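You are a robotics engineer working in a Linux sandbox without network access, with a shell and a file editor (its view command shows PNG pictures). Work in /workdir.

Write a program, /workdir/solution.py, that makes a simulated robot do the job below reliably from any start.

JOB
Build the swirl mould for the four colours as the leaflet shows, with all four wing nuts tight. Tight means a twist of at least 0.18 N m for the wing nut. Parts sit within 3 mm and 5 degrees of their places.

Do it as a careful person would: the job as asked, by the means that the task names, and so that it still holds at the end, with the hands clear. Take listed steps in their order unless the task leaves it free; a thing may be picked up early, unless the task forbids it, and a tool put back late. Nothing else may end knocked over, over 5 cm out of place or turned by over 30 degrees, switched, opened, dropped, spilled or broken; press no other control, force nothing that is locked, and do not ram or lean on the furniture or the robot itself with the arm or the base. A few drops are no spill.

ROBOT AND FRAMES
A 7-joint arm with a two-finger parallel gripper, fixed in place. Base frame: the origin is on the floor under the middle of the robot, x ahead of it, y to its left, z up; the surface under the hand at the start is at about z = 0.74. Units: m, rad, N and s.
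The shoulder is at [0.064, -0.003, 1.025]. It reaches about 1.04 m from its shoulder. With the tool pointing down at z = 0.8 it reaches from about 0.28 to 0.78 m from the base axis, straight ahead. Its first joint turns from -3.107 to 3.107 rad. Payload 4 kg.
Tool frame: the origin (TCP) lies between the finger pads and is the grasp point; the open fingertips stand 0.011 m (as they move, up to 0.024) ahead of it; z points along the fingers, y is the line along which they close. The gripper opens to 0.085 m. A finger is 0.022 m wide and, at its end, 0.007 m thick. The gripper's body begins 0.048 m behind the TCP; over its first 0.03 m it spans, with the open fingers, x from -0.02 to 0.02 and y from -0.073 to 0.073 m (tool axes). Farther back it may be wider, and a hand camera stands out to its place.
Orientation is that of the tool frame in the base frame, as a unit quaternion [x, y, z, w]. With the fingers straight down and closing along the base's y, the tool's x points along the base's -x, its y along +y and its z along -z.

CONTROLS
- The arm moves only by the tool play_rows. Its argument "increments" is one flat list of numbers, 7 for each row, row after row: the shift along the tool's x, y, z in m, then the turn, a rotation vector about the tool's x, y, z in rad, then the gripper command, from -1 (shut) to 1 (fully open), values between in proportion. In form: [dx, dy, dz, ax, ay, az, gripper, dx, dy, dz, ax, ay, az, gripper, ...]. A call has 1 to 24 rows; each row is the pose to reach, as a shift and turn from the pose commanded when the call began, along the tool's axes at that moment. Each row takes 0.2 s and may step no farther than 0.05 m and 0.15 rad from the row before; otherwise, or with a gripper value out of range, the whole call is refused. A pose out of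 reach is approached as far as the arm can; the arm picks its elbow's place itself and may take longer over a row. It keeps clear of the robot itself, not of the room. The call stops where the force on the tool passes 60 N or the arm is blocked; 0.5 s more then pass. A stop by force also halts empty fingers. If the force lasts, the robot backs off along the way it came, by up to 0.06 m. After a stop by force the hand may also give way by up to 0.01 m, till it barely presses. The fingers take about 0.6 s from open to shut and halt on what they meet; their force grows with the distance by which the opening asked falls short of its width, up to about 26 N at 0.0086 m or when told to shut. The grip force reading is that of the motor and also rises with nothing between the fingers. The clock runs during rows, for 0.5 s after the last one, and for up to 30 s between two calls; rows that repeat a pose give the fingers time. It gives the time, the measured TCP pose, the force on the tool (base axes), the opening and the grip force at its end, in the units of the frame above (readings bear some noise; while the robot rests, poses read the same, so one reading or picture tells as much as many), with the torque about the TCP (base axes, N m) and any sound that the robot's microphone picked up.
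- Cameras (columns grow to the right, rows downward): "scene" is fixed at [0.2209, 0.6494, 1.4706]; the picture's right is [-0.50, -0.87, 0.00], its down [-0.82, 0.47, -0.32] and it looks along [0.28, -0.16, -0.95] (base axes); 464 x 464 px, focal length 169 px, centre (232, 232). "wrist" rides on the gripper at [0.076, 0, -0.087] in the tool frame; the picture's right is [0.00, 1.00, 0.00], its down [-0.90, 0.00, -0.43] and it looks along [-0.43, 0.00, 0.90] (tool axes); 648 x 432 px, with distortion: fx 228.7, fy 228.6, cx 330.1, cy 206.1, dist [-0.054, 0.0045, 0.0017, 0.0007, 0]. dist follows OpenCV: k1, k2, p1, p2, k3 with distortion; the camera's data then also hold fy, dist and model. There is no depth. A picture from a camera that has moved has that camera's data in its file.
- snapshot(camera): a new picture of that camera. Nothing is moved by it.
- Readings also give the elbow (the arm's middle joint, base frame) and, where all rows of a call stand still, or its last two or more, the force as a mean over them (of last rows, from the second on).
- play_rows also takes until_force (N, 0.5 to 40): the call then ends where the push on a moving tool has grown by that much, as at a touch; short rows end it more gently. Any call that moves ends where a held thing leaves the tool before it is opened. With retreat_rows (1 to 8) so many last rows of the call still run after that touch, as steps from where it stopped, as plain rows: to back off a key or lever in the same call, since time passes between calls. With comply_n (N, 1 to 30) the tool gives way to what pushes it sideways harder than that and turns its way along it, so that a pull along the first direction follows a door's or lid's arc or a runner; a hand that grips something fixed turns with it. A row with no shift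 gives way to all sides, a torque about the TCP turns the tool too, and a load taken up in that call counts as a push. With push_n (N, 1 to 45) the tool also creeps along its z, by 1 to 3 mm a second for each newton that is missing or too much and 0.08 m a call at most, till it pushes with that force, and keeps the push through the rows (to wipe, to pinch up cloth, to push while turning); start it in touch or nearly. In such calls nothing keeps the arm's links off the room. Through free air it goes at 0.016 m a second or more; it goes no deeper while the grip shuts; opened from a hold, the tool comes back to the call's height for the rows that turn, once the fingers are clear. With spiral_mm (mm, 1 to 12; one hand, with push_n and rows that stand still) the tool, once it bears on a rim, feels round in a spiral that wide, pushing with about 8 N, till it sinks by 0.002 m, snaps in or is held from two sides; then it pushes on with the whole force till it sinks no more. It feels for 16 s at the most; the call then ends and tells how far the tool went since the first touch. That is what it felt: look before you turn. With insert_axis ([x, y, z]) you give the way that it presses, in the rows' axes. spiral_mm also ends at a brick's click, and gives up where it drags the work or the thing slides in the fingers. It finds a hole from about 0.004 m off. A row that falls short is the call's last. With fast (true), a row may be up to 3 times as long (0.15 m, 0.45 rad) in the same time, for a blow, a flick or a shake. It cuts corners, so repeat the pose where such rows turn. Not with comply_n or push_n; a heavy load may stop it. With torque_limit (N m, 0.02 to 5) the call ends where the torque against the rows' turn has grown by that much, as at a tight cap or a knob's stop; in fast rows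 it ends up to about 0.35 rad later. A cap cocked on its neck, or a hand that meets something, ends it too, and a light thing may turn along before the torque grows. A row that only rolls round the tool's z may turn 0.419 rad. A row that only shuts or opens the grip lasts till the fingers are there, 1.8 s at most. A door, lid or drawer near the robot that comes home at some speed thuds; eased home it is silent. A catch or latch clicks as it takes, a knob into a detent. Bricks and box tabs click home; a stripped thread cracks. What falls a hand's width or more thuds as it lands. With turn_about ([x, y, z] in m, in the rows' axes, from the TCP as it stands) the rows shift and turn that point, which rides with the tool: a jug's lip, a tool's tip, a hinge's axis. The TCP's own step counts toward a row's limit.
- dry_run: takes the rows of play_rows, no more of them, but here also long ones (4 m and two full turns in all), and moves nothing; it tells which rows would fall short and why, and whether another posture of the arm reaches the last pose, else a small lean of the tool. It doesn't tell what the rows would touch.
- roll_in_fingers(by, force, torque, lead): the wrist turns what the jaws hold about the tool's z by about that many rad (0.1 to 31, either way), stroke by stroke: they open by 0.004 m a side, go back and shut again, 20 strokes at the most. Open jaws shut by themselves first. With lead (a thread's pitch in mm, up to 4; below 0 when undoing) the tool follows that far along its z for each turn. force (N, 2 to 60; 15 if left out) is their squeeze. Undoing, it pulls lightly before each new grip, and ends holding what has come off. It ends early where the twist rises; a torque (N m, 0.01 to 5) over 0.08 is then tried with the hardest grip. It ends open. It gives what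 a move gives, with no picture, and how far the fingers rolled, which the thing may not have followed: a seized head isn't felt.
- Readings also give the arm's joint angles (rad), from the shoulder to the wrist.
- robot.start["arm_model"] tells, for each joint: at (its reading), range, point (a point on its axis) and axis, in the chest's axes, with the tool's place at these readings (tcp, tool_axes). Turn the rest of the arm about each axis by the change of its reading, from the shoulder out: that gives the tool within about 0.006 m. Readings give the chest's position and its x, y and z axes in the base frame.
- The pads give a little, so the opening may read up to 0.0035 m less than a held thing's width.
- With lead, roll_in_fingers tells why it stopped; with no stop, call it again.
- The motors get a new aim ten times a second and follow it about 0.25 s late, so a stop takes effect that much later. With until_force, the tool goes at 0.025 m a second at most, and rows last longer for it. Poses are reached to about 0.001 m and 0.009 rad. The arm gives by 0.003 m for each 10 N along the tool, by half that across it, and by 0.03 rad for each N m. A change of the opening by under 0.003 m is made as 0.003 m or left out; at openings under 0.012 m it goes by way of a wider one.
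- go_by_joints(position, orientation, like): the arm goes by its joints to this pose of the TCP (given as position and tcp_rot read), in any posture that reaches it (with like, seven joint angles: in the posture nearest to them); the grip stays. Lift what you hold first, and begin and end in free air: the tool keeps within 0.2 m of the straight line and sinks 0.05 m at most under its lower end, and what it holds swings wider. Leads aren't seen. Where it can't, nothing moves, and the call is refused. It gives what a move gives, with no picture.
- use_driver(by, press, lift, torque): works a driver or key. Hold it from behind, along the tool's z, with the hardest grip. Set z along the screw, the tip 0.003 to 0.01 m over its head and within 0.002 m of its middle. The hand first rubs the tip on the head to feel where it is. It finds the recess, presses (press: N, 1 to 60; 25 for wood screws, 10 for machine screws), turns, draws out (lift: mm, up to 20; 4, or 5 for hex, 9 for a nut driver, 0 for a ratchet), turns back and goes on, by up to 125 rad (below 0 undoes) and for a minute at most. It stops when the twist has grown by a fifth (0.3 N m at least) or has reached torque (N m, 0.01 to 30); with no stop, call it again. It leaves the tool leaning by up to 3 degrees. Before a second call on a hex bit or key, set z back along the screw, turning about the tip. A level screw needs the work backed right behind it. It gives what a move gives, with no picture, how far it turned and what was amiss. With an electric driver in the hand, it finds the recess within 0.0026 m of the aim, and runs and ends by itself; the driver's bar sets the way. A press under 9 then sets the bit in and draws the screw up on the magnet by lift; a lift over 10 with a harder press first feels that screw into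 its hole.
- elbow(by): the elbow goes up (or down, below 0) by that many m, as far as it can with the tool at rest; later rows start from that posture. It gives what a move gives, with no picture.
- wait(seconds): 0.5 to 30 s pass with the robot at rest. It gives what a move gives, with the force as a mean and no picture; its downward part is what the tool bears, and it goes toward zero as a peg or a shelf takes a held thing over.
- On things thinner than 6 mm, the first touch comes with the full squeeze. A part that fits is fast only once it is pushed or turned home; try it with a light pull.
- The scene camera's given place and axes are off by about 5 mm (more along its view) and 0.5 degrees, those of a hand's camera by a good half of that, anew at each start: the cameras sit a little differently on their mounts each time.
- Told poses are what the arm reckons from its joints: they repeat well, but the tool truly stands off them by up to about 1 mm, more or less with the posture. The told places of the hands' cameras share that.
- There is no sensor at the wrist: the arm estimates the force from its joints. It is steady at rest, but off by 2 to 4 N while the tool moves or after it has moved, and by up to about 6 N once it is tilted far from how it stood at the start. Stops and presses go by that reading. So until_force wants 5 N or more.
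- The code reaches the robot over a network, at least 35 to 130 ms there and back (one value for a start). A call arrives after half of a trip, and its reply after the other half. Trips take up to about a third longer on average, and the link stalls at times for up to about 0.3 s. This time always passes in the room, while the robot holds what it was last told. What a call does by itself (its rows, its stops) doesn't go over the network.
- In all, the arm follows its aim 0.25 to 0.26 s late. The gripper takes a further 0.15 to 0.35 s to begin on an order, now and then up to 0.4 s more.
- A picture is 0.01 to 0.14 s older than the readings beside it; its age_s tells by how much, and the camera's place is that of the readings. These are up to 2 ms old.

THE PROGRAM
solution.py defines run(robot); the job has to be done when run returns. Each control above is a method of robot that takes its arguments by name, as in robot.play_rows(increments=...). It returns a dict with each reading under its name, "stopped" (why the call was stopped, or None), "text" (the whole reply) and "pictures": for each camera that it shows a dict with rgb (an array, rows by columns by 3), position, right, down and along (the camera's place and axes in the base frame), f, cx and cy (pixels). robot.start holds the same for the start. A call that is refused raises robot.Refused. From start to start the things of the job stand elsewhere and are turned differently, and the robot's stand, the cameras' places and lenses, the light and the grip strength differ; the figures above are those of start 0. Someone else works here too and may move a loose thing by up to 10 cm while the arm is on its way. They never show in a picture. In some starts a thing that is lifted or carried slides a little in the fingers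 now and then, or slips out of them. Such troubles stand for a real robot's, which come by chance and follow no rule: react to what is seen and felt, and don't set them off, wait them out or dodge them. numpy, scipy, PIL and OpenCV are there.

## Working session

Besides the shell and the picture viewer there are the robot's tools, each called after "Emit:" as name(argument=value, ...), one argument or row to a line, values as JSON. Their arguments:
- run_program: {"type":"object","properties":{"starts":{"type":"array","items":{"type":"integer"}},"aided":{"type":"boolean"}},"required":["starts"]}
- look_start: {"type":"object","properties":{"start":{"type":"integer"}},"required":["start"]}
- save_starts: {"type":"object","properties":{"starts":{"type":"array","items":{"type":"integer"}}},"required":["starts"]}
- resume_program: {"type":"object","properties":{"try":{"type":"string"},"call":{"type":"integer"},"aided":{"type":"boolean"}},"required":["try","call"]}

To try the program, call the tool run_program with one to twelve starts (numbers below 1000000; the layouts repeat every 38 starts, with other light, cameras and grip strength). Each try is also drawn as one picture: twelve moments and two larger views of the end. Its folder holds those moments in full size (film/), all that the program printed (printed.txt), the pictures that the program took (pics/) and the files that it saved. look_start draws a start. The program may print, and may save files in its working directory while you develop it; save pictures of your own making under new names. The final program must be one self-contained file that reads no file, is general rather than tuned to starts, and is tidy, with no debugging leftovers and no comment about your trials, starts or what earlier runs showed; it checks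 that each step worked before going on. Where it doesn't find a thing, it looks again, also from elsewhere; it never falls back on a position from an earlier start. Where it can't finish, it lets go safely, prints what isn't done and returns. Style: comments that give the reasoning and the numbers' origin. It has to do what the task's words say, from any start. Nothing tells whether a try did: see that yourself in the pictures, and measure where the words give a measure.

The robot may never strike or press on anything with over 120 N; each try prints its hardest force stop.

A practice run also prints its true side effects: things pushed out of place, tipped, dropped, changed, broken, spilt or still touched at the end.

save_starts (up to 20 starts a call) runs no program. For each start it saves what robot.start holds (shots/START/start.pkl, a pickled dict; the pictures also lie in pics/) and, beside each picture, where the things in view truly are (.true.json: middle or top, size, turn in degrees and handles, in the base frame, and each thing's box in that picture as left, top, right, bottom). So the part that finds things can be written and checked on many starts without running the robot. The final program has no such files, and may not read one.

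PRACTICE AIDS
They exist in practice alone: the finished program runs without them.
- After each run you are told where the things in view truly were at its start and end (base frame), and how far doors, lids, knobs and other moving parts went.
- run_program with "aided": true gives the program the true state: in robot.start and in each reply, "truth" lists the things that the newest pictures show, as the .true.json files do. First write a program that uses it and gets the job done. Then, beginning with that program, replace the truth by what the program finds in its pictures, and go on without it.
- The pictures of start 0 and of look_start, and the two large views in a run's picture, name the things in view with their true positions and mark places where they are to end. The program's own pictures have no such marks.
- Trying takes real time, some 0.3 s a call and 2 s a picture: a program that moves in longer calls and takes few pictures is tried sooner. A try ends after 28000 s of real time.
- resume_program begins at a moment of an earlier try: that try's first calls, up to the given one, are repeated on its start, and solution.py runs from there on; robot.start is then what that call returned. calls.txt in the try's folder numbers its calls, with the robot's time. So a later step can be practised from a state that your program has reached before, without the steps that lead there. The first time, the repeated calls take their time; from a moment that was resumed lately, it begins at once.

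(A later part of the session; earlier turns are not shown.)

```bash
cd /workdir; cat src/60_mould.py src/65_stock.py src/90_run.py
```

```text
# ---------------------------------------------------------------------------
# The mould: where each part belongs, in the base's frame.
# ---------------------------------------------------------------------------

RIM = PLATE + WALL_HEIGHT  # the top of walls, ends and dividers
PIN_FOOT = 8


def seat_at(x, y, z, yaw):
    return pose(np.array([x, y, z]) * MM, (0, 0, yaw * DEG))


# The leaflet's steps. The +y side of walls and ends, with the grooves, looks inwards. The outer
# dividers have their tabs at one end and the middle one at the other.
SEATS = {
    WALL: [seat_at(0, -ROW_Y, PLATE, 0), seat_at(0, ROW_Y, PLATE, 180)],
    PIN: [seat_at(0, y, PIN_FOOT, 0) for y in (-ROW_Y, ROW_Y)],
    END: [seat_at(END_X, 0, PLATE, 90), seat_at(-END_X, 0, PLATE, -90)],
    DIVIDER: [seat_at(0, -PITCH, PLATE, 0), seat_at(0, 0, PLATE, 180), seat_at(0, PITCH, PLATE, 0)],
    COMB: [seat_at(0, 0, RIM - 17, 90)],
    BAR: [seat_at(x, 0, RIM, 90) for x in (-STUD_X, STUD_X)],
    NUT: [seat_at(x, y, RIM + 8, 0) for x, y in STUDS],
}
# How far above its seat a part first meets what it has to slide over or into.
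ENTRY = {WALL: (STUD_TOP - PLATE) * MM, PIN: (RIM - PIN_FOOT) * MM, END: WALL_HEIGHT * MM, DIVIDER: WALL_HEIGHT * MM,
         COMB: (PIN_FOOT + 100 - RIM) * MM, BAR: (STUD_TOP - RIM) * MM, NUT: (STUD_TOP - RIM - 8) * MM}
THREAD = 6 * MM  # a nut slides on till it is this far above the bar
HOVER = 7 * MM  # above the entry, while the part is lined up
# The parts that guide another one in, and how far from its middle they do so.
GUIDES = {PIN: (WALL, 0), END: (WALL, 46 * MM), DIVIDER: (END, 108 * MM), COMB: (PIN, ROW_Y * MM)}
SCREW_REACH = 0.689  # a nut is looked at and turned with the tool straight down, which reaches this far


def open_seats(world, shape):
    return [seat for seat in SEATS[shape] if not any(thing.seat is seat for thing in world.built())]


def lined_up(world, shape, seat):
    """A seat in the robot's frame, shifted and turned by the play that its guides have taken up."""
    T = world.base.pose @ seat
    if shape not in GUIDES:
        return T
    kind, half = GUIDES[shape]
    offsets = []
    for side in (-1, 1):
        point = carry(T, (side * half, 0, RIM * MM - seat[2, 3]))
        guide = min(world.built(kind), key=lambda thing: np.linalg.norm(thing.pose[:2, 3] - point[:2]))
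        drawn = nearest_like(kind, world.base.pose @ guide.seat, guide.pose)
        offsets.append((carry(guide.pose @ inv(drawn), point) - point) @ T[:3, :3])
    (x0, y0, _), (x1, y1, _) = offsets
    return T @ shift((x0 + x1) / 2, (y0 + y1) / 2) @ turn_z((y1 - y0) / (2 * half) if half else 0)


def due(world):
    """The kind of part that the leaflet asks for next, or None."""
    return next((shape for shape in SEATS if open_seats(world, shape)), None)


def best_fitting(world, thing, holds, seat):
    """The cheapest move of a part into a seat, or None.

    A divider that is held from its side may be let go short of home, clear of the other tabs, to slide the rest.
    And it may have to go in the wrong way round, so that it can be taken out again from above.
    """
    shape, obstacles = thing.shape, world.obstacles(thing)
    ways = {NUT: [(THREAD, range(0, 180, 20))], DIVIDER: itertools.product(np.arange(0, 33, 8) * MM, ([0], [180]))}.get(shape, [(0, [0])])
    for short, spins in sorted(ways, key=lambda way: way[1][0]):
        goals = [world.base.pose @ seat @ pose(short * UP, spin * DEG * UP) for spin in spins]
        if spins[0] == 0 or thing.pose[2, 2] < 0.9:
            move = best_move(shape, holds, goals, ENTRY[shape] + HOVER - short, obstacles)
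            if move:
                return move._replace(cost=move.cost + short / 0.01 + spins[0] / 60)
    return None


def pairing(world, shape):
    """Loose parts matched with open seats so that the last one too can be put in; the easiest pair first."""
    things, seats = world.loose(shape), open_seats(world, shape)
    costs = np.full((len(things), len(seats)), 99.0)
    for i, thing in enumerate(things):
        holds = holds_for(shape, thing.pose, world.obstacles(thing))
        for j, seat in enumerate(seats):
            move = best_fitting(world, thing, holds, seat)
            costs[i, j] = move.cost if move else costs[i, j]
    return [(things[i], seats[j]) for i, j in sorted(zip(*linear_sum_assignment(costs)), key=lambda pair: costs[pair])]


def lying_on(world, thing):
    """The loose parts that would be lifted along with this one."""
    return world.touched_by(np.vstack([placed(thing.boxes, shift(z=rise)) for rise in spaced(3 * MM, PULL_OUT, 0.01)]), thing)


def lying_on_mould(world):
    return world.touched_by(placed(box((-145, 145), (-66, 66), (PLATE, 130)), world.base.pose), None)


def wrong_way_round(world, shape, seat, T):
    return shape is DIVIDER and T[:3, 0] @ (world.base.pose @ seat)[:3, 0] < 0


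def site(path):
    """The room that the base sweeps on a path, and that the finished mould takes at its end."""
    return np.vstack([placed(BASE.boxes[:1], T) for T in path] + [placed(box((-145, 145), (-66, 66), (0, 120)), path[-1])])


def crowded(world, thing):
    """Whether a small part lies in the mould's way, or so near that its walls would keep the hand from it."""
    def ease(*more):
        holds = holds_for(thing.shape, thing.pose, np.vstack([world.obstacles(thing), *more]))
        return min((hold.grasp.cost + hold.take.cost for hold in holds), default=np.inf)

    room = clearance(thing.boxes, world.keep_out, 0.1)
    return room < (CROWDED if abs(thing.pose[2, 2]) < 0.7 else 0.01) or room < 0.1 and ease(world.keep_out) > ease() + 0.6


def stud_reach(T):
    return np.hypot(*(carry(T, [(x * MM, y * MM, 0) for x, y in STUDS]) - SHOULDER)[:, :2].T).max()


def haul_path(world, movable):
    """Poses of the base for a short slide that brings all studs within reach, past all but the movable things."""
    start = world.base.pose
    # The mould is easy to hold while it is empty, so it is slid then, with room to spare for later nudges.
    if stud_reach(start) <= SCREW_REACH - (0 if world.built(PIN) else 6 * MM):
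        return [start]
    boxes = np.vstack([world.boxes(*world.built(), *movable), world.clutter])
    least = min(4 * MM, clearance(placed(BASE.boxes, start), boxes) - 0.5 * MM)
    along, aside = (world.table[:3, axis] for axis in (0, 1))

    def slid(pull, side, turn):
        return moved(start @ turn_z(turn), side * aside - pull * along)

    def free(T):
        plate = placed(BASE.boxes, T)
        return clearance(plate, boxes, 0.01) > least and world.ground(corners(plate[:1]), 0.001) == TABLE

    options = itertools.product(np.arange(0, 0.25, 0.01), np.arange(-20, 21) * 4 * MM, np.arange(-30, 31) * 2 * DEG)
    for pull, side, turn in sorted(options, key=lambda option: np.hypot(np.hypot(*option[:2]), 0.1 * option[2])):
        goal = slid(pull, side, turn)
        if stud_reach(goal) < SCREW_REACH - 0.018 and free(goal):  # the mould lags behind the hand by up to 12 mm
            for via in (slid(share * pull, side, turn) for share in (1, 0.5, 0)):
                path = rows_along([start, via, goal], 0.01)
                if all(free(T) for T in path):
                    return path
    raise Trouble("there is no room to bring the mould within reach")


# ---------------------------------------------------------------------------
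# Taking stock: from a round of pictures to the things on the table.
# ---------------------------------------------------------------------------

# The share of its edges that a thing shows where the fit has it: mostly over 0.6, by chance 0.3 or so.
# Less will do for the mould and for a part in the fingers, which are known to be there.
SEEN, GLIMPSED = 0.5, 0.38


def find_table(pictures, wood):
    """The pose of the table's top, with x pointing away from the robot: where its outline takes in the most wood."""
    survey = Survey(pictures, wood, shift(*SHOULDER[:2]), (1.5, 1.5), 5 * MM)
    share = survey.layer("wood", TABLE)
    gain = np.float32((share > 0.6) - 0.05 * (share < 0.2))
    centre = len(gain) // 2

    def best_place(yaw):
        turned = cv2.warpAffine(gain, cv2.getRotationMatrix2D((centre, centre), -yaw, 1), gain.shape)
        means = cv2.blur(turned, np.rint(2 * TABLE_HALF[::-1] / survey.cell).astype(int), borderType=cv2.BORDER_CONSTANT)[centre:]
        ahead, aside = np.unravel_index(means.argmax(), means.shape)
        return means.max(), survey.area @ turn_z(yaw * DEG) @ shift(ahead * survey.cell, (aside - centre) * survey.cell, TABLE)

    wooden, T = max(map(best_place, np.arange(-180, 180, 0.5)), key=lambda place: place[0])
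    if wooden < 0.15:
        raise Trouble("the table is not in sight")
    return T


def table_survey(world, pictures, wood):
    return Survey(pictures, wood, world.table, TABLE_HALF - (5 * MM, 40 * MM), 3 * MM).confine()


def joined(things, T):
    """Several things as one shape with its origin at T."""
    whole = Shape("mould", "something", 6)
    for thing in things:
        local = inv(T) @ thing.pose
        edges, faces = thing.shape.edges @ local[:3, :3].T, thing.shape.faces @ local[:3, :3].T
        edges[:, 0] += local[:3, 3]
        faces[:, 0] += local[:3, 3]
        whole.edges, whole.faces = np.vstack([whole.edges, edges]), np.vstack([whole.faces, faces])
        whole.radii = np.append(whole.radii, thing.shape.radii)
        whole.boxes = whole.cores = np.vstack([whole.cores, placed(thing.shape.cores, local)])
    return whole


def account_for(survey, things):
    for shape in {thing.shape for thing in things}:
        boxes = np.vstack([thing.boxes for thing in things if thing.shape is shape])
        if shape is LEAFLET:  # its pictures have the colours of all the parts, and its sheet curls
            boxes[:, 4] += 8 * MM
            survey.cover(boxes)
        else:
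            survey.cover(boxes, "steel" if shape is WALL else shape.tint)  # in the shade, white is as dark as steel


def find_mould(survey, world):
    """Finds the base, or the mould as far as it is built."""
    built = world.built()
    shape = joined(built, world.base.pose) if len(built) > 1 else BASE
    found = find(survey, shape, KINDS[BASE], world.boxes(*built), [thing.pose for thing in world.all_of(BASE)])
    if not found:
        raise Trouble("the mould is not in sight")
    if not built:
        world.things.append(Thing(BASE, found[0], np.eye(4)))
    world.move_mould(min(found[0], found[0] @ turn_z(np.pi), key=lambda T: gap(T, world.base.pose)[1]))


def find_board(survey, world, shape, parts, hints):
    """The boards look alike, either way round. The parts in its holders, on the +x half, tell which is which."""
    def evidence(T):
        places = [carry(inv(T), thing.pose[:3, 3]) for thing in world.loose(*parts)]
        return (sum(0 < x < BOARD_HALF[0] and abs(y) < BOARD_HALF[1] for x, y, _ in places)
                + sum(farthest(shape, T, hint) < 0.03 for hint in hints))

    slabs = find(survey, shape, BOARDS, world.boxes(), hints)
    if slabs:
        world.things.append(Thing(shape, max((T @ turn_z(turn) for T in slabs for turn in (0, np.pi)), key=evidence)))
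        survey.cover(world.things[-1].boxes)


def take_stock(world, pictures, wood, held):
    """Finds everything anew. Only what is built in or in the hand is remembered."""
    survey = table_survey(world, pictures, wood)
    before = {shape: [thing.pose for thing in world.loose(shape)] for shape in (*KINDS, WALL_BOARD, DIVIDER_BOARD)}
    world.things = world.built()
    for shape, kind in KINDS.items():
        missing = kind.count - len(world.built(shape)) - (held is not None and held.shape is shape)
        if shape is BASE:
            find_mould(survey, world)
        elif missing:
            poses = find(survey, shape, kind._replace(count=missing), world.boxes(), before[shape])
            world.things += [Thing(shape, T) for T in poses]
        account_for(survey, world.built() if shape is BASE else world.loose(shape))
    for shape, parts in ((DIVIDER_BOARD, [DIVIDER]), (WALL_BOARD, [END, PIN])):
        find_board(survey, world, shape, parts, before[shape])
    # Now that it is known what hides what, each fit is worth doing again.
    for thing in world.loose(*SEATS):
        again = fit(thing.shape, thing.pose, pictures, world.boxes(thing), KINDS[thing.shape].spread, search=0)
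        thing.pose = settled(thing.shape, again.pose)
    # What is left over is the cloth, or a part that wasn't recognised. The boards' rims are too thin to count.
    survey.cover(world.boxes(*world.all_of(WALL_BOARD, DIVIDER_BOARD)))
    odd = survey.layer("something", TABLE + 5 * MM) > 0.65
    spots = survey.floor[cv2.erode(odd.astype(np.uint8), np.ones((3, 3))) > 0]
    spots = np.unique(np.rint(spots / 0.02), axis=0) * 0.02 + TABLE * UP
    world.clutter = np.vstack([NO_BOXES] + [placed(box((-12, 12), (-12, 12), (0, 30)), pose(spot)) for spot in spots])
    world.things += [held] if held else []


def fit_seated(world, thing, pictures):
    """Fits a part within the play of its seat. A nut on its stud may stand at any turn and height."""
    seat, others = world.base.pose @ thing.seat, world.boxes(thing)
    if thing.shape is not NUT:
        return fit(thing.shape, nearest_like(thing.shape, seat, thing.pose), pictures, others, spread(0.7, 0.05, 0.05, 0.4), search=4)
    return max((fit(NUT, seat @ pose(z * MM * UP, spin * DEG * UP), pictures, others, spread(0.5, 2, 1, 10), search=5)
                for z in (0, 3, 6) for spin in range(0, 180, 20)), key=lambda one: one.support)


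def find_again(world, thing, pictures, wood):
    """Finds one loose part in close pictures, whichever way it lies."""
    shape, others = thing.shape, world.boxes(thing)
    reach = np.ptp(corners(shape.boxes), axis=0).max() / 2 + 0.025
    survey = Survey(pictures, wood, pose(middle(shape, thing.pose)), (reach, reach), shape.step / 2 * MM)
    account_for(survey, [other for other in world.all_of(*KINDS) if other is not thing])
    found = find(survey, shape, KINDS[shape]._replace(count=1), others, [thing.pose])
    if not found or any(clearance(placed(shape.boxes, found[0]), other.boxes) < -2 * MM
                        for other in world.loose(shape) if other is not thing):
        raise Trouble(f"the {shape.name} is not where it was")
    T = settled(shape, fit(shape, found[0], pictures, others, KINDS[shape].spread, search=3).pose)
    thing.pose = right_way_round(shape, T, pictures, others)


# Troubles come by chance, and most are over after one more look. So many in a row with no part built in are not.
MOST_SETBACKS = 16


def run(robot):
    builder = Builder(robot)
    record, lost = 0, True
    while builder.setbacks < MOST_SETBACKS:
        try:
            if lost:
                builder.back_off()
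                builder.look_round()
                lost = False
            if not builder.step():
                break
        except Trouble as trouble:
            print(f"Setback: {trouble}.")
            builder.setbacks, lost = builder.setbacks + 1, True
        if builder.progress() > record:
            record, builder.setbacks = builder.progress(), 0
    builder.finish()
```

```bash
cd /workdir; cat src/70_hands.py
```

```text
# ---------------------------------------------------------------------------
# Handling: look, take, carry, slide home, screw down.
# ---------------------------------------------------------------------------

TOUCH = 7  # N; the force reading is off by up to 4 N on the move
CREEP = 8 * MM  # rows this short end gently at a touch
HUB, PAST_WINGS = 14.6 * MM, 46 * MM  # openings: on a nut's barrel, and clear of its wings at any turn
TWIST = 0.45  # N m; 0.18 is asked for, and the reading's noise is about 0.07
# The pads don't square up what they hold by edges 3 mm wide. In degrees: as taken, and after a push.
WOBBLE = {DIVIDER: (0.8, 2.5), NUT: (5, 5)}
# Where a part catches, it is tried again so much aside, in steps of 0.9 mm. All parts have about 1 mm of play.
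NUDGES = [(0, 0), (0, 0), (0, 1), (0, -1), (1, 0), (-1, 0), (1, 1), (-1, -1), (1, -1), (-1, 1)]
ROLL_STEP = 0.2  # faster rolls make the arm swing its elbow


class Hands:
    def __init__(self, robot):
        self.robot = robot
        self.arm = Arm(robot)
        self.mount = inv(self.arm.tcp) @ camera_place(robot.start["pictures"]["wrist"])
        self.world = None
        self.held = self.grasp = None
        self.grip = self.taken = None  # the held thing's pose in the tool frame: as last seen, and as taken
        self.retried = False  # whether the held part has had its second chance
        self.release = WIDEST  # the opening that there is room for where the hand last went in
        self.among_things = False  # whether the fingers may be round something
        self.doubt = None  # a shape and a seat, while it isn't known whether the part went in

    def look(self):
        data = self.robot.snapshot(camera="wrist")["pictures"]["wrist"]
        if self.held:
            self.held.pose = self.arm.tcp @ self.grip
        return Picture(data, self.arm.tcp, self.arm.opening, self.mount)

    def load(self, opening):
        """Boxes of the hand and of what it holds, in the tool frame."""
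        return np.vstack([placed(self.held.shape.boxes, self.grip), hand(self.grasp.width)]) if self.held else hand(opening)

    def follow(self, rows, jaws=None):
        """A move through free air, which has to arrive."""
        def short():
            return np.any(np.greater(gap(self.arm.tcp, rows[-1]), (4 * MM, 2 * DEG)))

        stopped = self.arm.play(rows, jaws)
        # After a long way the arm may still lag. And a stop by force may have shifted its command, which shows only now.
        for _ in range(2):
            if not stopped and short():
                stopped = self.arm.play(rows_along([self.arm.aim, rows[-1]]) + rows[-1:])
                self.arm.sync()
        if stopped or short():
            self.arm.aim = self.arm.aim if stopped else self.arm.tcp
            raise Trouble(f"the arm did not get where it should ({stopped or 'it fell short'})")
        self.arm.sync()

    def go(self, target, jaws=None, step=ROW_SHIFT):
        self.follow(rows_along([self.arm.aim, target], step), jaws)

    def travel(self, goal, jaws=None):
        rows = route(self.arm.aim, goal, self.load(max(self.arm.jaws, jaws or 0)), self.world.obstacles(self.held))
        if not rows:
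            raise Trouble("there is no clear way")
        self.follow(rows, jaws)
        if abs(self.arm.reply["joint angles"][2]) > 0.35:  # rolling swings the elbow out, but plans have it straight up
            self.arm.call(self.robot.elbow, by=0.2)

    def locate(self, thing, picture):
        """One picture tells little of depth, so the thing keeps its height and tilt."""
        found = fit(thing.shape, thing.pose, [picture], self.world.boxes(thing), spread(2, 0.2, 0.2, 2), search=8)
        if found.support < SEEN:
            raise Trouble(f"the {thing.shape.name} is not where it was")
        thing.pose = found.pose

    def holding(self):
        """The pads give a little, and a part that sits askew spreads them."""
        return -2.2 * MM < self.arm.opening - self.grasp.width < 3.5 * MM

    def locate_held(self, picture):
        """A held part sits as it was taken, unless the picture agrees better with its having slid or swung."""
        shape, others, tool = self.held.shape, self.world.boxes(self.held), picture.tool
        # It can move only in the plane of the pads, and its weight draws it down.
        frame = tool @ shift(z=fingertip(picture.opening) - 8 * MM) @ turn_y(np.arctan2(-tool[2, 0], -tool[2, 2]))
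        little, much = np.array(WOBBLE.get(shape, (0.4, 0.4))) * DEG

        def attempt(side, down, wobble, turn, search, swing=0):
            start = frame @ turn_y(swing * DEG) @ inv(frame) @ tool @ self.taken
            play = [side * MM, 0.3 * MM, down * MM, wobble, wobble + turn * DEG, wobble]
            return fit(shape, start, [picture], others, play, frame, search)

        found, slid = attempt(0.6, 0.6, little, 0, 4), attempt(1.2, 4, much, 1.6, 14)
        if slid.support < SEEN:
            swung = max((attempt(2, 4, much, 3, 14, swing) for swing in range(-90, 91, 6)),
                        key=lambda one: one.support * (one.count > 30))
            slid = swung if swung.support > SEEN + 0.1 else slid
        if slid.support > found.support + 0.06:
            found, self.taken = slid, inv(tool) @ slid.pose
        if found.support < GLIMPSED or not self.holding():
            raise Trouble(f"the {shape.name} has moved in the fingers")
        self.held.pose, self.grip = found.pose, inv(tool) @ found.pose

    def locate_mould(self, pictures, parts=()):
        """Fits the mould as a whole, which may have been nudged, then each of these parts within its play."""
        world = self.world
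        built = world.built()
        whole, others = joined(built, world.base.pose), world.boxes(*built)
        T = pose((*world.base.pose[:2, 3], TABLE), heading(world.base.pose[:3, 0]) * UP)
        found = fit(whole, T, pictures, others, spread(2, 0.4, 0.05, 1))
        nudged = fit(whole, T, pictures, others, spread(7, 0.4, 0.05, 3), search=24)
        found = nudged if nudged.support > found.support + 0.03 else found
        if found.support < GLIMPSED:
            raise Trouble("the mould is not where it was")
        world.move_mould(found.pose)
        for thing in parts:
            found = fit_seated(world, thing, pictures)
            if found.support > SEEN and found.count > 15:
                thing.pose = found.pose

    def look_from_both_sides(self, thing):
        """Two pictures of a part, from as low and near as there is room for."""
        azimuth, radius = to_polar(pose(middle(thing.shape, thing.pose)))[:2]
        top, obstacles = min(corners(thing.boxes)[:, 2].max(), OVERHEAD), self.world.obstacles()
        rolls = np.linspace(1, -1, 7) * np.copysign(80 * DEG, to_polar(self.arm.tcp)[3])
        for above, back in sorted(itertools.product(np.arange(0.06, 0.22, 0.02), np.arange(0, 0.32, 0.02)), key=sum):
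            poses = [from_polar(min(azimuth, LEFTMOST), radius - np.copysign(back, radius - 0.45), top + above, roll) for roll in rolls]
            if all(joints(T) is not None and clearance(placed(hand(WIDEST), T), obstacles) > 0.025 for T in poses):
                self.travel(poses[0], WIDEST)
                first = self.look()
                self.follow(rows_along(poses))
                return [first, self.look()]
        raise Trouble("there is no room for a closer look")

    def confirm(self, thing):
        """Sees to it that a part is in its seat, and a tight nut down on its bar.

        Steel on steel hardly shows from some sides, so if one picture isn't enough, two others are taken.
        """
        for look in (lambda: [self.look()], lambda: self.look_from_both_sides(thing)):
            pictures = look()
            self.locate_mould(pictures, self.world.built(WALL, PIN, END))
            found = fit_seated(self.world, thing, pictures)
            raised = lowest(thing.shape, found.pose) - (self.world.base.pose @ thing.seat)[2, 3]
            if found.support > SEEN and (raised < 2.5 * MM or not thing.tight):
                thing.pose = found.pose
                return
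        raise self.unseat(thing, "does not show in its seat")

    def unseat(self, thing, why):
        """The part no longer counts as built in, till its seat has been looked into. Returns the trouble to raise."""
        self.world.things.remove(thing)
        self.doubt = thing.shape, thing.seat
        return Trouble(f"the {thing.shape.name} {why}")

    def reach_in(self, tool, what):
        self.among_things = True
        self.go(tool @ shift(z=-0.035))
        if self.arm.go(tool, step=CREEP, until_force=TOUCH) and gap(self.arm.tcp, tool)[0] > 2.5 * MM:
            raise Trouble(f"the fingers met something on their way to the {what.name}")

    def take(self, thing, move):
        thing.pose, self.grasp, self.release = move.take.part, move.grasp, move.take.opening
        self.travel(thing.pose @ move.grasp.pose @ shift(z=-STAND_OFF), self.release)
        self.locate(thing, self.look())
        tool = thing.pose @ move.grasp.pose
        self.reach_in(tool, thing.shape)
        above = self.world.headroom(placed(hand(move.grasp.width), tool), thing)
        if above < 2.5 * MM:
            # The hand's height is uncertain by much of so low a hold, so the nearly shut fingers feel for the ground.
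            self.arm.set_jaws(move.grasp.width + 7 * MM)
            advance = fingertip(move.grasp.width) - fingertip(self.arm.opening)
            self.arm.go(moved(tool, -(above + advance + 4 * MM) * UP), step=CREEP / 2, until_force=TOUCH)
            self.arm.go(moved(self.arm.tcp, advance * -tool[2, 2] * UP))
        self.arm.set_jaws(0)
        if not self.holding():
            raise Trouble(f"the fingers missed the {thing.shape.name}")
        # The pads square the part up; along them it stays where the arm found it.
        off = inv(self.arm.tcp) @ tool
        self.held, self.retried = thing, False
        self.grip = self.taken = pose(off[:3, 3] * (1, 0, 1), rotvec(off) * (0, 1, 0)) @ inv(move.grasp.pose)

    def lift(self, height):
        self.go(moved(self.arm.aim, height * UP), step=0.015)

    def let_go(self, opening):
        if self.held:
            self.held.pose, self.held = self.arm.tcp @ self.grip, None
        self.release = opening
        self.arm.set_jaws(opening)
        self.go(self.arm.aim @ shift(z=-STAND_OFF), step=0.02)
        self.among_things = False

    def sink(self, height, pushes=1):
        """Lowers the held part's origin to a height, pushing on past so many touches. Returns how far it stays above."""
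        for _ in range(pushes):
            above = (self.arm.tcp @ self.grip)[2, 3] - height
            self.arm.go(moved(self.arm.aim, -(above + 1.5 * MM) * UP), step=CREEP, until_force=TOUCH)
            if not self.holding():
                raise Trouble(f"the {self.held.shape.name} slipped out of the fingers")
            above = (self.arm.tcp @ self.grip)[2, 3] - height
            if above < 2 * MM:
                break
        return above

    def set_down(self, leave):
        thing = self.held
        self.travel(moved(leave.part, PULL_OUT * UP) @ inv(self.grip))
        self.locate_held(self.look())
        self.go(moved(leave.part, 0.01 * UP) @ inv(self.grip))
        if self.sink(leave.part[2, 3]) > 4 * MM:
            raise Trouble(f"something lies where the {thing.shape.name} was to be set down")
        self.let_go(leave.opening)
        thing.pose = tipped(thing.shape, thing.pose, lowest(thing.shape, leave.part))

    def shove(self, thing, start, end):
        """Slides a part along with the shut fingers."""
        self.travel(moved(start, SHOVE_RISE * UP), 0)
        self.release = 0
        if self.arm.go(start, step=CREEP, until_force=TOUCH) and gap(self.arm.tcp, start)[0] > 4 * MM:
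            raise Trouble(f"the fingers met something on their way to the {thing.shape.name}")
        self.arm.go(moved(self.arm.aim, end[:3, 3] - start[:3, 3]), step=CREEP, until_force=TOUCH)
        way = (self.arm.tcp - start)[:3, 3] * (1, 1, 0)
        thing.pose = moved(thing.pose, way - SHOVE_RUN_UP * unit(way))
        self.go(moved(self.arm.aim, -3 * MM * unit(way)))
        self.lift(SHOVE_RISE)

    def line_up(self, seat, same, nudge):
        """Brings the held part over its seat. Both show in the same picture, so the camera's errors cancel."""
        shape = self.held.shape
        guides = self.world.built(GUIDES[shape][0]) if shape in GUIDES else []
        for _ in range(4):
            picture = self.look()
            self.locate_held(picture)
            self.locate_mould([picture], guides)
            home = moved(lined_up(self.world, shape, seat), nudge)
            target = moved(home, (ENTRY[shape] + HOVER) * UP) @ same
            far, angle = gap(self.held.pose, target)
            if angle > 0.5 * DEG:
                self.go(target @ inv(self.grip))
                continue
            # The arm aims in steps of half a degree. What is left of the turn is evened out about the part's foot.
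            foot = inv(same)[:3, 3]
            offset = carry(target, foot) - carry(self.held.pose, foot)
            if np.hypot(*offset[:2]) > 0.5 * MM or offset[2] < -3 * MM:
                self.go(moved(self.arm.aim, self.arm.tcp[:3, 3] + offset - self.arm.aim[:3, 3]))
            if far < 3 * MM:
                break
        return home @ same

    def slide_in(self, seat, leave):
        """Lines the held part up and lowers it into its seat. Where it catches, it tries a little aside."""
        shape = self.held.shape
        short = lowest(shape, leave.part) - lowest(shape, self.world.base.pose @ seat)
        same = inv(self.world.base.pose @ seat) @ moved(leave.part, -short * UP)
        depth = ENTRY[shape] - short
        self.doubt = shape, seat
        self.travel(moved(leave.part, (depth + HOVER + 0.015) * UP) @ inv(self.grip))
        for x, y in NUDGES:
            home = self.line_up(seat, same, self.world.base.pose[:3, :3] @ (x, y, 0) * 0.9 * MM)
            entry = moved(home, ENTRY[shape] * UP)
            if self.goes_in(entry, 7 * MM, 1) and self.goes_in(entry, depth, 3):
                return
            self.lift(entry[2, 3] + HOVER - self.held.pose[2, 3])
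        raise Trouble(f"the {shape.name} does not go in")

    def goes_in(self, entry, depth, pushes):
        """Lowers the held part so far past its entry, and looks whether all its corners came along.

        A long part that catches at one end tilts the hand, or itself, with no force to speak of.
        """
        self.sink(entry[2, 3] - depth, pushes)
        self.locate_held(self.look())
        sunk = (corners(placed(self.held.shape.boxes, entry)) - corners(self.held.boxes))[:, 2].min()
        return sunk > max(depth / 2, depth - 6 * MM)

    def roll_to(self, T, roll, deeper=0.0, **options):
        """Rolls the tool, which stands at T but for its roll. Returns why it stopped early, or None."""
        start = to_polar(self.arm.aim)[3]
        shares = spaced(0, 1, ROLL_STEP / max(abs(roll - start), ROLL_STEP))[1:]
        azimuth, radius, height = to_polar(T)[:3]
        return self.arm.play([from_polar(azimuth, radius, height - share * deeper, start + share * (roll - start))
                              for share in shares], **options)

    def screw_down(self, nut):
        """Turns a nut in half turns, till it has twice in a row resisted with the twist asked.

        The jaws shut on the barrel, so that the wings lie between the pads and can't slip past them.
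        Clockwise is towards a smaller roll.
        """
        self.release = PAST_WINGS
        centre = self.world.base.pose @ nut.seat
        azimuth, radius = to_polar(centre)[:2]
        self.travel(from_polar(azimuth, radius, centre[2, 3] + 0.09, self.stroke_start(heading(nut.pose[:3, 0]) - azimuth)), PAST_WINGS)
        self.locate_mould([self.look()], [nut])
        azimuth, radius = to_polar(nut.pose)[:2]
        tool = from_polar(azimuth, radius, centre[2, 3] + 3.5 * MM + fingertip(HUB), self.stroke_start(heading(nut.pose[:3, 0]) - azimuth))
        self.roll_to(self.arm.aim, to_polar(tool)[3])
        self.reach_in(tool, NUT)
        turned, resisted = 0.0, 0
        while resisted < 2:
            self.arm.set_jaws(0)
            if abs(self.arm.opening - HUB) > 3 * MM or turned > 9 * 2 * np.pi:
                raise self.unseat(nut, "does not turn down")
            start = to_polar(self.arm.tcp)[3]
            stopped = self.roll_to(tool, -np.pi / 2, 0.8 * MM, torque_limit=TWIST)
            if stopped and "torque" not in stopped:
                raise Trouble(f"turning the nut ended early ({stopped})")
            end = to_polar(self.arm.tcp)[3]
            turned += start - end
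            # The wings lag by up to 30 degrees before they meet the pads, and the arm gives about as much again.
            resisted = 0 if not stopped else resisted + 1 if start - end < 90 * DEG else 1
            self.arm.aim = self.arm.tcp if stopped else self.arm.aim
            self.arm.set_jaws(PAST_WINGS)
            if resisted < 2:
                self.roll_to(tool, self.stroke_start(end + (25 * DEG if stopped else 0)))
        self.let_go(PAST_WINGS)
        nut.tight = True
        self.confirm(nut)

    @staticmethod
    def stroke_start(roll):
        """The roll, or the one half a turn on, that leaves at least 70 degrees to turn."""
        return (roll + 20 * DEG) % np.pi - 20 * DEG
```

```bash
cd /workdir; cat src/80_builder.py; cat dev/aid.py dev/full.py dev/drop.py
```

```text
# ---------------------------------------------------------------------------
# The job: look round, then one step after the other, each planned from what was last seen.
# ---------------------------------------------------------------------------

LOOKOUT = 1.05  # the fingers pass over the leaflet's top, 0.27 m above the table


class Builder(Hands):
    def __init__(self, robot):
        super().__init__(robot)
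        self.rounds = 0
        self.setbacks = 0  # since a part was last built in
        self.random = np.random.default_rng(0)
        self.wood = None
        self.overview = []  # pictures that show where the table ends

    def find_table(self):
        """First sight of the table. The hand starts rolled close to its stop, so it turns the short way."""
        azimuth, radius, height = to_polar(self.arm.tcp)[:3]
        self.go(from_polar(azimuth, radius, max(height, LOOKOUT), np.sign(self.arm.reply["joint angles"][6]) * np.pi / 2))
        scene = self.robot.snapshot(camera="scene")["pictures"]["scene"]
        self.overview += [Picture(scene, self.arm.tcp, self.arm.opening, inv(self.arm.tcp) @ camera_place(scene)), self.look()]
        self.world = World(find_table(self.overview, [wood_colour([picture]) for picture in self.overview]))

    def sweep(self, radius, height, roll):
        """Pictures along an arc over the table, drawn in where the room's walls are near. Each round has other places."""
        load, obstacles = self.load(WIDEST), self.world.obstacles(self.held)
        turns = np.linspace(-52, 52, 6) + (-7, 0, 7)[self.rounds % 3]
        azimuths = np.minimum(heading(self.world.table[:3, 0]) + turns * DEG, LEFTMOST)
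        pictures = []
        for azimuth in azimuths[::1 if to_polar(self.arm.tcp)[0] < azimuths.mean() else -1]:
            options = (from_polar(azimuth, drawn_in, height, roll) for drawn_in in np.arange(radius, 0.33, -0.03))
            for T in options:
                if joints(T) is not None and clearance(placed(load, T), obstacles, 0.06) > 0.05:
                    self.travel(T, None if self.held else WIDEST)
                    pictures.append(self.look())
                    pictures[-1].hand = np.vstack([placed(load[:-len(hand(WIDEST))], self.arm.tcp), pictures[-1].hand])
                    break
        return pictures

    def look_round(self):
        """Two sweeps, with the camera on either side of the hand, and from them all that is on the table.

        If something is missing, two more sweeps look behind things.
        """
        if not self.world:
            self.find_table()
        world, first = self.world, not self.world.things
        height = LOOKOUT if first or self.held else LOOKOUT - 0.07
        roll = np.copysign(np.pi / 2, to_polar(self.arm.tcp)[3])
        self.rounds += 1
        pictures = []
        for radius, roll in ((0.42, roll), (0.62, -roll)):
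            pictures += self.sweep(radius, height, roll)
            if not pictures:
                raise Trouble("there is no room to look round")
            if first:
                self.wood = wood_colour(pictures)
                world.table = find_table(self.overview + pictures,
                                         [wood_colour([picture]) for picture in self.overview] + [self.wood] * len(pictures))
        if first:
            find_mould(table_survey(world, pictures, self.wood), world)
            self.mount = calibrate(pictures, self.mount, at_height(world.base.pose, TABLE))
            for picture in pictures:
                picture.set_mount(self.mount)
        take_stock(world, pictures, self.wood, self.held)
        if any(len(world.all_of(shape)) < kind.count for shape, kind in KINDS.items()):
            pictures += self.sweep(0.64, LOOKOUT, 0)
            self.rounds += 1
            pictures += self.sweep(0.52, LOOKOUT - 0.05, -roll)
            take_stock(world, pictures, self.wood, self.held)

    def holds_on(self, thing, choice):
        """What failed once might fail again, so setbacks bring some chance into the holds' costs."""
        return [Hold(grasp, take._replace(cost=take.cost + self.random.uniform(0, min(0.3 * self.setbacks, 2))))
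                for grasp, take in holds_for(thing.shape, thing.pose, self.world.obstacles(thing), choice)]

    def spots_for(self, thing):
        """Free spots, the best first; after setbacks, others first."""
        spots = free_spots(self.world, thing)
        return list(np.roll(spots, -(self.setbacks // 2), axis=0))

    def look_into_seat(self, shape, seat):
        """A part that was lost over its seat may have dropped in."""
        world, self.doubt = self.world, None
        thing = Thing(shape, world.base.pose @ seat, seat)
        pictures = self.look_from_both_sides(thing)
        twins = [other for other in world.loose(shape) if clearance(other.boxes, thing.boxes) < 0]
        world.things = [other for other in world.things if other not in twins]
        self.locate_mould(pictures)
        found = fit_seated(world, thing, pictures)
        thing.pose = found.pose
        turned = fit(shape, found.pose @ turn_z(np.pi), pictures, world.boxes(), spread(0.7, 0.05, 0.05, 0.4), search=4)
        world.things += [thing] if found.support > max(SEEN + 0.1, turned.support * (shape is DIVIDER)) else twins

    def carry_on(self, thing, holds, seats, urgent=False):
        """Brings a part into the first of these seats that it can, or else to a free spot. Tells if it found a way."""
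        moves = ((best_fitting(self.world, thing, holds, seat), seat) for seat in seats)
        move, seat = next((option for option in moves if option[0]), (None, None))
        move = move or best_set_down(self.world, thing, holds, self.spots_for(thing), urgent)
        if not move:
            return False
        if not self.held:
            self.take(thing, move)
            self.lift(PULL_OUT)
        if seat is None:
            self.set_down(move.leave)
            self.setbacks += bool(seats)
            return True
        self.slide_in(seat, move.leave)
        thing.seat, self.doubt = None if wrong_way_round(self.world, thing.shape, seat, move.leave.part) else seat, None
        self.let_go(move.leave.opening)
        if thing.seat is not None:
            self.confirm(thing)
        return True

    def handle(self, thing, seats, urgent=False):
        """Has a close look at a loose part and moves it on, by a usual hold if one will do. Tells if it found a way."""
        find_again(self.world, thing, self.look_from_both_sides(thing), self.wood)
        return any(self.carry_on(thing, self.holds_on(thing, choice(thing.shape)), seats, urgent)
                   for choice in (GRASPS.get, odd_grasps))

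    def next_part(self, shape):
        """Moves one part of this kind on, after whatever has fallen on the mould or on that part."""
        world = self.world
        pairs, seats = pairing(world, shape), open_seats(world, shape)
        if self.setbacks > 2:
            pairs = [pairs[i] for i in self.random.permutation(len(pairs))]
        fallen = lying_on_mould(world) + [other for thing, _ in pairs for other in lying_on(world, thing)]
        queue = {thing: seats if thing.shape is shape else [] for thing in fallen}
        queue.update({thing: [seat] + seats for thing, seat in pairs if thing not in fallen})
        if any(self.handle(thing, its_seats, thing in fallen) for thing, its_seats in queue.items()):
            return
        for thing in queue:
            if path := best_shove(world, thing, self.random):
                self.setbacks += 1
                self.shove(thing, *path)
                return
        raise Trouble(f"no {shape.name} is found that can be taken")

    def see_to_held(self, seats):
        """A part that is still in the hand after a trouble gets one more try. Then it is put down, to be taken anew."""
        if not self.retried:
            self.retried = True
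            self.locate_held(self.look())
            self.grasp = self.grasp._replace(pose=inv(self.grip))
            if self.carry_on(self.held, [Hold(self.grasp, Stop(0, None, None))], seats):
                return
        name = self.held.shape.name
        self.put_down()
        raise Trouble(f"the {name} had to be put down")

    def haul(self, path):
        """Slides the mould along a path by its first wall."""
        world = self.world
        wall = world.built(WALL)[0]
        obstacles = world.obstacles(wall, world.base)
        moves = []
        for grasp, take in holds_for(WALL, wall.pose, obstacles, GRASPS[WALL] + HAUL_GRASPS):
            leave = best_stop((path[-1] @ inv(path[0]) @ take.part)[None], grasp, 0.01, obstacles)
            moves += [Move(grasp.cost + take.cost + leave.cost, grasp, take, leave)] if leave else []
        if not moves:
            raise Trouble("the mould can't be held to slide it")
        move = min(moves, key=lambda move: move.cost)
        self.take(wall, move)
        self.held = None
        tool = inv(path[0]) @ self.arm.aim
        self.arm.play([T @ tool for T in path], until_force=25)
        world.move_mould(self.arm.tcp @ inv(tool))
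        self.let_go(move.leave.opening)
        self.locate_mould([self.look()], [wall])

    def step(self):
        """Does the next thing that is to be done. Tells if there was one."""
        world, shape = self.world, due(self.world)
        if self.held:
            self.see_to_held(open_seats(world, shape) if self.held.shape is shape else [])
            return True
        if self.doubt:
            self.look_into_seat(*self.doubt)
            return True
        for nut in world.built(NUT):
            if not nut.tight:
                self.screw_down(nut)
                return True
        if shape is None:
            return False
        # The small parts may lie where the mould has to pass, or where its walls would keep the hand from them.
        path = haul_path(world, world.loose(COMB, NUT))
        world.keep_out = site(path)
        for thing in world.loose(COMB, BAR, NUT) if shape in (WALL, PIN) else []:
            thing.cleared = thing.cleared or not crowded(world, thing)
            if not thing.cleared and holds_for(thing.shape, thing.pose, world.obstacles(thing)):
                thing.cleared = True
                if self.handle(thing, []):
                    return True
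        if len(path) > 1 and len(world.built()) > 1:
            self.haul(haul_path(world, []))
        else:
            self.next_part(shape)
        return True

    def back_off(self):
        """From wherever a step ended, out into free air."""
        arm = self.arm
        if self.held and not self.holding():
            arm.set_jaws(0)
            if arm.opening < 1.5 * MM:  # half of the thinnest part
                self.held, self.among_things = None, arm.tcp[2, 3] < OVERHEAD
        if not self.held and self.among_things:
            arm.set_jaws(self.release)
            arm.go(arm.aim @ shift(z=-STAND_OFF), step=0.02)
            self.among_things = False
        rows = climb(arm.aim, TABLE + 0.22, 0.6)
        if gap(rows[0], rows[-1])[0] > MM:
            arm.play(rows_along(rows, 0.02))

    def progress(self):
        return sum(1 + thing.tight for thing in self.world.built()) if self.world else 0

    def finish(self):
        """Puts down what is still held, clears the hand, and tells what isn't done."""
        try:
            self.back_off()
            if self.held:
                self.put_down()
                self.back_off()
        except Trouble as trouble:
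            print(f"The hand may not be clear: {trouble}.")
        left = [f"{count} {shape.name}(s) to put in" for shape in SEATS
                if (count := len(open_seats(self.world, shape) if self.world else SEATS[shape]))]
        left += ["a nut to tighten" for nut in (self.world.built(NUT) if self.world else []) if not nut.tight]
        print("Not done: " + ", ".join(left) + "." if left else "The mould is built and its four nuts are tight.")

    def put_down(self):
        """The last resort for a held part, however it sits in the fingers: down on a free spot, by feel."""
        height = OVERHEAD + np.linalg.norm(corners(placed(self.held.shape.boxes, self.grip)), axis=1).max()
        self.follow(rows_along(climb(self.arm.aim, height, 0.6)))
        for turn, spot in itertools.product((to_polar(self.arm.aim)[3:], [0]), self.spots_for(self.held)):
            top, bottom = (from_polar(*to_polar(pose(spot))[:2], z, *turn) for z in (height, TABLE))
            if all(joints(T) is not None for T in (top, bottom)):
                self.travel(top)
                self.arm.go(bottom, step=CREEP, until_force=TOUCH)
                self.let_go(self.release)
                return
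        raise Trouble(f"there is no room for the {self.held.shape.name}")



import pickle, time, sys, traceback
LOG=open('log.txt','w')
def log(*a):
    print(*a,file=LOG,flush=True)
KIND={'mould base':BASE,'brass pin':PIN,'long mould wall':WALL,'slotted mould end':END,'divider':DIVIDER,'spacer comb':COMB,'clamp bar':BAR,'wing nut':NUT,'divider board':DIVIDER_BOARD,'mould wall board':WALL_BOARD,'swirl mould leaflet':LEAFLET}
def fmt(T): return f"{np.round(T[:3,3]/MM,1).tolist()} {np.round(rotvec(T)/DEG,1).tolist()}"
TRUTH={}
class Spy:
    def __init__(s,robot):
        s.r=robot; s.start=robot.start; s.Refused=robot.Refused; s.n=0; s.truth=[]; s.t=0
    def __getattr__(s,name):
        f=getattr(s.r,name)
        def g(**k):
            o=f(**k); s.n+=1
            if name=='snapshot':
                tr=o.get('truth',[]); s.truth=tr['things'] if isinstance(tr,dict) else tr
                log(f'#{s.n} snapshot')
            elif name=='dry_run': log(f'#{s.n} dry',o['text'])
            else:
                s.t=o['time_s']
                kk={a:b for a,b in k.items() if a!='increments'}
                log(f"#{s.n} {name} {len(k.get('increments',[]))//7} {kk or ''} t={o['time_s']} p={o['position']} F={o['force']} M={o['ft_torque']} op={o['opening']} ff={o['finger_force']} j3={o['joint angles'][2]} {(o['stopped'] or '')[:90]}",{a:b for a,b in o.items() if a not in('stopped','text','time_s','position','tcp_rot','force','ft_torque','opening','finger_force','joint angles','elbow','chest position','chest axes','pictures','truth') and not a.startswith(('joints allow','stopped in','mean force'))} or '')
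            return o
        return g
_fit=fit; FITS=open('fits.pkl','wb'); NPIC=[0]; QUIET=[0]
_look=Hands.look
def look(self):
    p=_look(self); NPIC[0]+=1; p.k=NPIC[0]
    pickle.dump(('pic',p.k,p.tool,p.opening,self.mount,self.robot.n,self.robot.truth),FITS); FITS.flush()
    return p
Hands.look=look
def fit(shape,T,pictures,others,spread,axes=None,search=6,**k):
    f=_fit(shape,T,pictures,others,spread,axes,search,**k)
    if len(pictures)<3 and not QUIET[0] and hasattr(pictures[0],'k'):
        log(f'   fit {shape.name} p{pictures[0].k} n={f.count} s={f.support:.2f} d={fmt(inv(T)@f.pose)}')
        pickle.dump(('fit',[p.k for p in pictures],shape.name if shape.name!='mould' else (shape.edges.astype(np.float32),shape.radii.astype(np.float32),shape.cores),T,others.astype(np.float32),spread,axes,search,f.pose,f.support),FITS); FITS.flush()
    return f
_find=find
def find(*a,**k):
    QUIET[0]+=1
    try: return _find(*a,**k)
    finally: QUIET[0]-=1
def freeze(w):
    return dict(table=w.table,clutter=w.clutter,keep_out=w.keep_out,things=[(t.shape.name,t.pose,None if t.seat is None else (-1 if t.shape is BASE else [s is t.seat for s in SEATS[t.shape]].index(True)),t.tight,t.cleared) for t in w.things])
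def thaw(d):
    w=World(d['table']); w.clutter=d.get('clutter',NO_BOXES); w.keep_out=d['keep_out']; S={s.name:s for s in KIND.values()}
    for n,T,k,tight,cl in d['things']:
        t=Thing(S[n],T); t.seat=None if k is None else np.eye(4) if k<0 else SEATS[S[n]][k]; t.tight=tight; t.cleared=cl; w.things.append(t)
    return w
def save_state(h,tag):
    if not h.world: return
    d=dict(world=freeze(h.world),mount=h.mount,aim=h.arm.aim,tcp=h.arm.tcp,jaws=h.arm.jaws,n=h.robot.n,wood=h.wood,rounds=h.rounds,release=h.release,grip=h.grip,taken=h.taken,grasp=h.grasp and tuple(h.grasp),held=h.world.things.index(h.held) if h.held in h.world.things else None,k=NPIC[0])
    pickle.dump(('state',h.robot.n,tag,d),FITS); FITS.flush()
def load_state(h,run,n):
    f=open(f'/workdir/runs/{run}/fits.pkl','rb')
    while 1:
        r=pickle.load(f)
        if r[0]=='state' and r[1]==n: break
    d=r[3]; h.world=thaw(d['world']); h.arm.aim=d['aim']; h.arm.jaws=d['jaws']; h.robot.n=n
    for k in ('mount','wood','rounds','release','grip','taken'): setattr(h,k,d[k])
    h.grasp=d['grasp'] and Grasp(*d['grasp']); h.held=None if d['held'] is None else h.world.things[d['held']]
def wrap_method(name,before=None,after=None,quiet=0):
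    f=getattr(Builder,name)
    def g(self,*a,**k):
        if before: before(self,*a)
        QUIET[0]+=quiet
        try: o=f(self,*a,**k)
        finally: QUIET[0]-=quiet
        if after: after(self,o,*a)
        return o
    setattr(Builder,name,g)
def lean(T): return round(np.degrees(np.arccos(np.clip(-T[2,2],-1,1))))
def verror(h,t):
    c=[x for x in h.robot.truth if KIND.get(x['name']) is t.shape]
    if not c: return ''
    m=middle(t.shape,t.pose); x=min(c,key=lambda x:np.linalg.norm(m-x['centre']))
    return f"err={np.round((m-x['centre'])/MM,1).tolist()} tilt {x['tilt']}/{np.degrees(np.arccos(np.clip(t.pose[2,2],-1,1))):.0f} yaw {x['yaw']}/{heading(t.pose[:3,0])/DEG:.1f}"
wrap_method('step',lambda h:(save_state(h,'step'),log(f'=== STEP call {h.robot.n} t={h.robot.t} built {len(h.world.built())}')))
wrap_method('look_round',lambda h:(save_state(h,'round'),log(f'=== ROUND call {h.robot.n}')),lambda h,o:log('=== STOCK',' '.join(f'{s.name}:{len(h.world.all_of(s))}' for s in KIND.values() if len(h.world.all_of(s))!=(KINDS[s].count if s in KINDS else 1)) or 'complete'))
wrap_method('back_off',lambda h:(save_state(h,'back'),log(f'=== BACK call {h.robot.n}')))
wrap_method('holds_on',None,lambda h,o,t,c:log('=== holds',t.shape.name,len(o),verror(h,t) or fmt(t.pose)))
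wrap_method('shove',lambda h,t,a,b:log('=== shove',t.shape.name,fmt(a),np.round((b-a)[:3,3]/MM)))
wrap_method('take',lambda h,t,m:log('=== take',t.shape.name,'lean',lean(m.take.part@m.grasp.pose),lean(m.leave.part@m.grasp.pose),'w',m.grasp.width,'open',round(m.take.opening,4),round(m.leave.opening,4),'cost',round(m.cost,2)))
wrap_method('set_down',lambda h,l:log('=== set_down',fmt(l.part)))
wrap_method('haul',lambda h,p:log('=== haul',np.round(gap(p[0],p[-1]),3)))
_fs=fit_seated
def fit_seated(w,t,p):
    QUIET[0]+=t.shape is NUT
    f=_fs(w,t,p); QUIET[0]-=t.shape is NUT
    if t.shape is NUT: log(f'=== nut s={f.support:.2f} n={f.count}',fmt(inv(w.base.pose@t.seat)@f.pose))
    return f
wrap_method('look_into_seat',None,lambda h,o,s,seat:log('=== into seat',s.name,len(h.world.built(s))))
_Trouble=Trouble.__init__
def _ti(s,*a): _Trouble(s,*a); log('=== TROUBLE',*a)
Trouble.__init__=_ti

MOST_SETBACKS=5
_bo=Builder.back_off
def _limit(h):
    if h.robot.t>LIMIT: h.setbacks=99
    _bo(h)
LIMIT=2000; Builder.back_off=_limit
def main(robot):
    try: job(Spy(robot))
    except Exception: log(traceback.format_exc()); print(traceback.format_exc()[-600:])


# practice only: opens the fingers for a moment in a lift or travel, to see the recovery work
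DROP=dict(row=None,rng=None,p=0.3,w=0,left=99,kinds=None,span=(1,14))
_getattr=Spy.__getattr__
def _ga(s,name):
    g=_getattr(s,name)
    if name!='play_rows': return g
    def h(**k):
        if DROP['row'] is None: return g(**k)
        rows=np.array(k['increments']).reshape(-1,7)
        if (rows[:,6]>-0.99).any() or 'until_force' in k: DROP['row']=None; return g(**k)
        if DROP['row']>=len(rows): DROP['row']-=len(rows); return g(**k)
        i=DROP['row']; DROP['row']=None
        rows=np.vstack([rows,[rows[-1]]*4])[:min(i+4,24)]
        rows[i:i+3,6]=min(1,2*(DROP['w']+0.009)/WIDEST-1)
        log('=== INJECT row',i); DROP['left']-=1
        g(increments=rows.ravel().tolist())
        o=g(increments=[0,0,0,0,0,0,-1]*4); o['stopped']='injected drop'
        return o
    return h
Spy.__getattr__=_ga
def _arm(h,o,t,m):
    if DROP['rng'] is None: DROP['rng']=np.random.default_rng(int(np.asarray(h.robot.start['pictures']['scene']['rgb']).sum())%99991+SALT)
    if t.seat is None and DROP['left']>0 and (not DROP['kinds'] or t.shape.name in DROP['kinds']) and DROP['rng'].random()<DROP['p']:
        DROP['row']=int(DROP['rng'].integers(*DROP['span'])); DROP['w']=m.grasp.width
SALT=0
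wrap_method('take',None,_arm)
```

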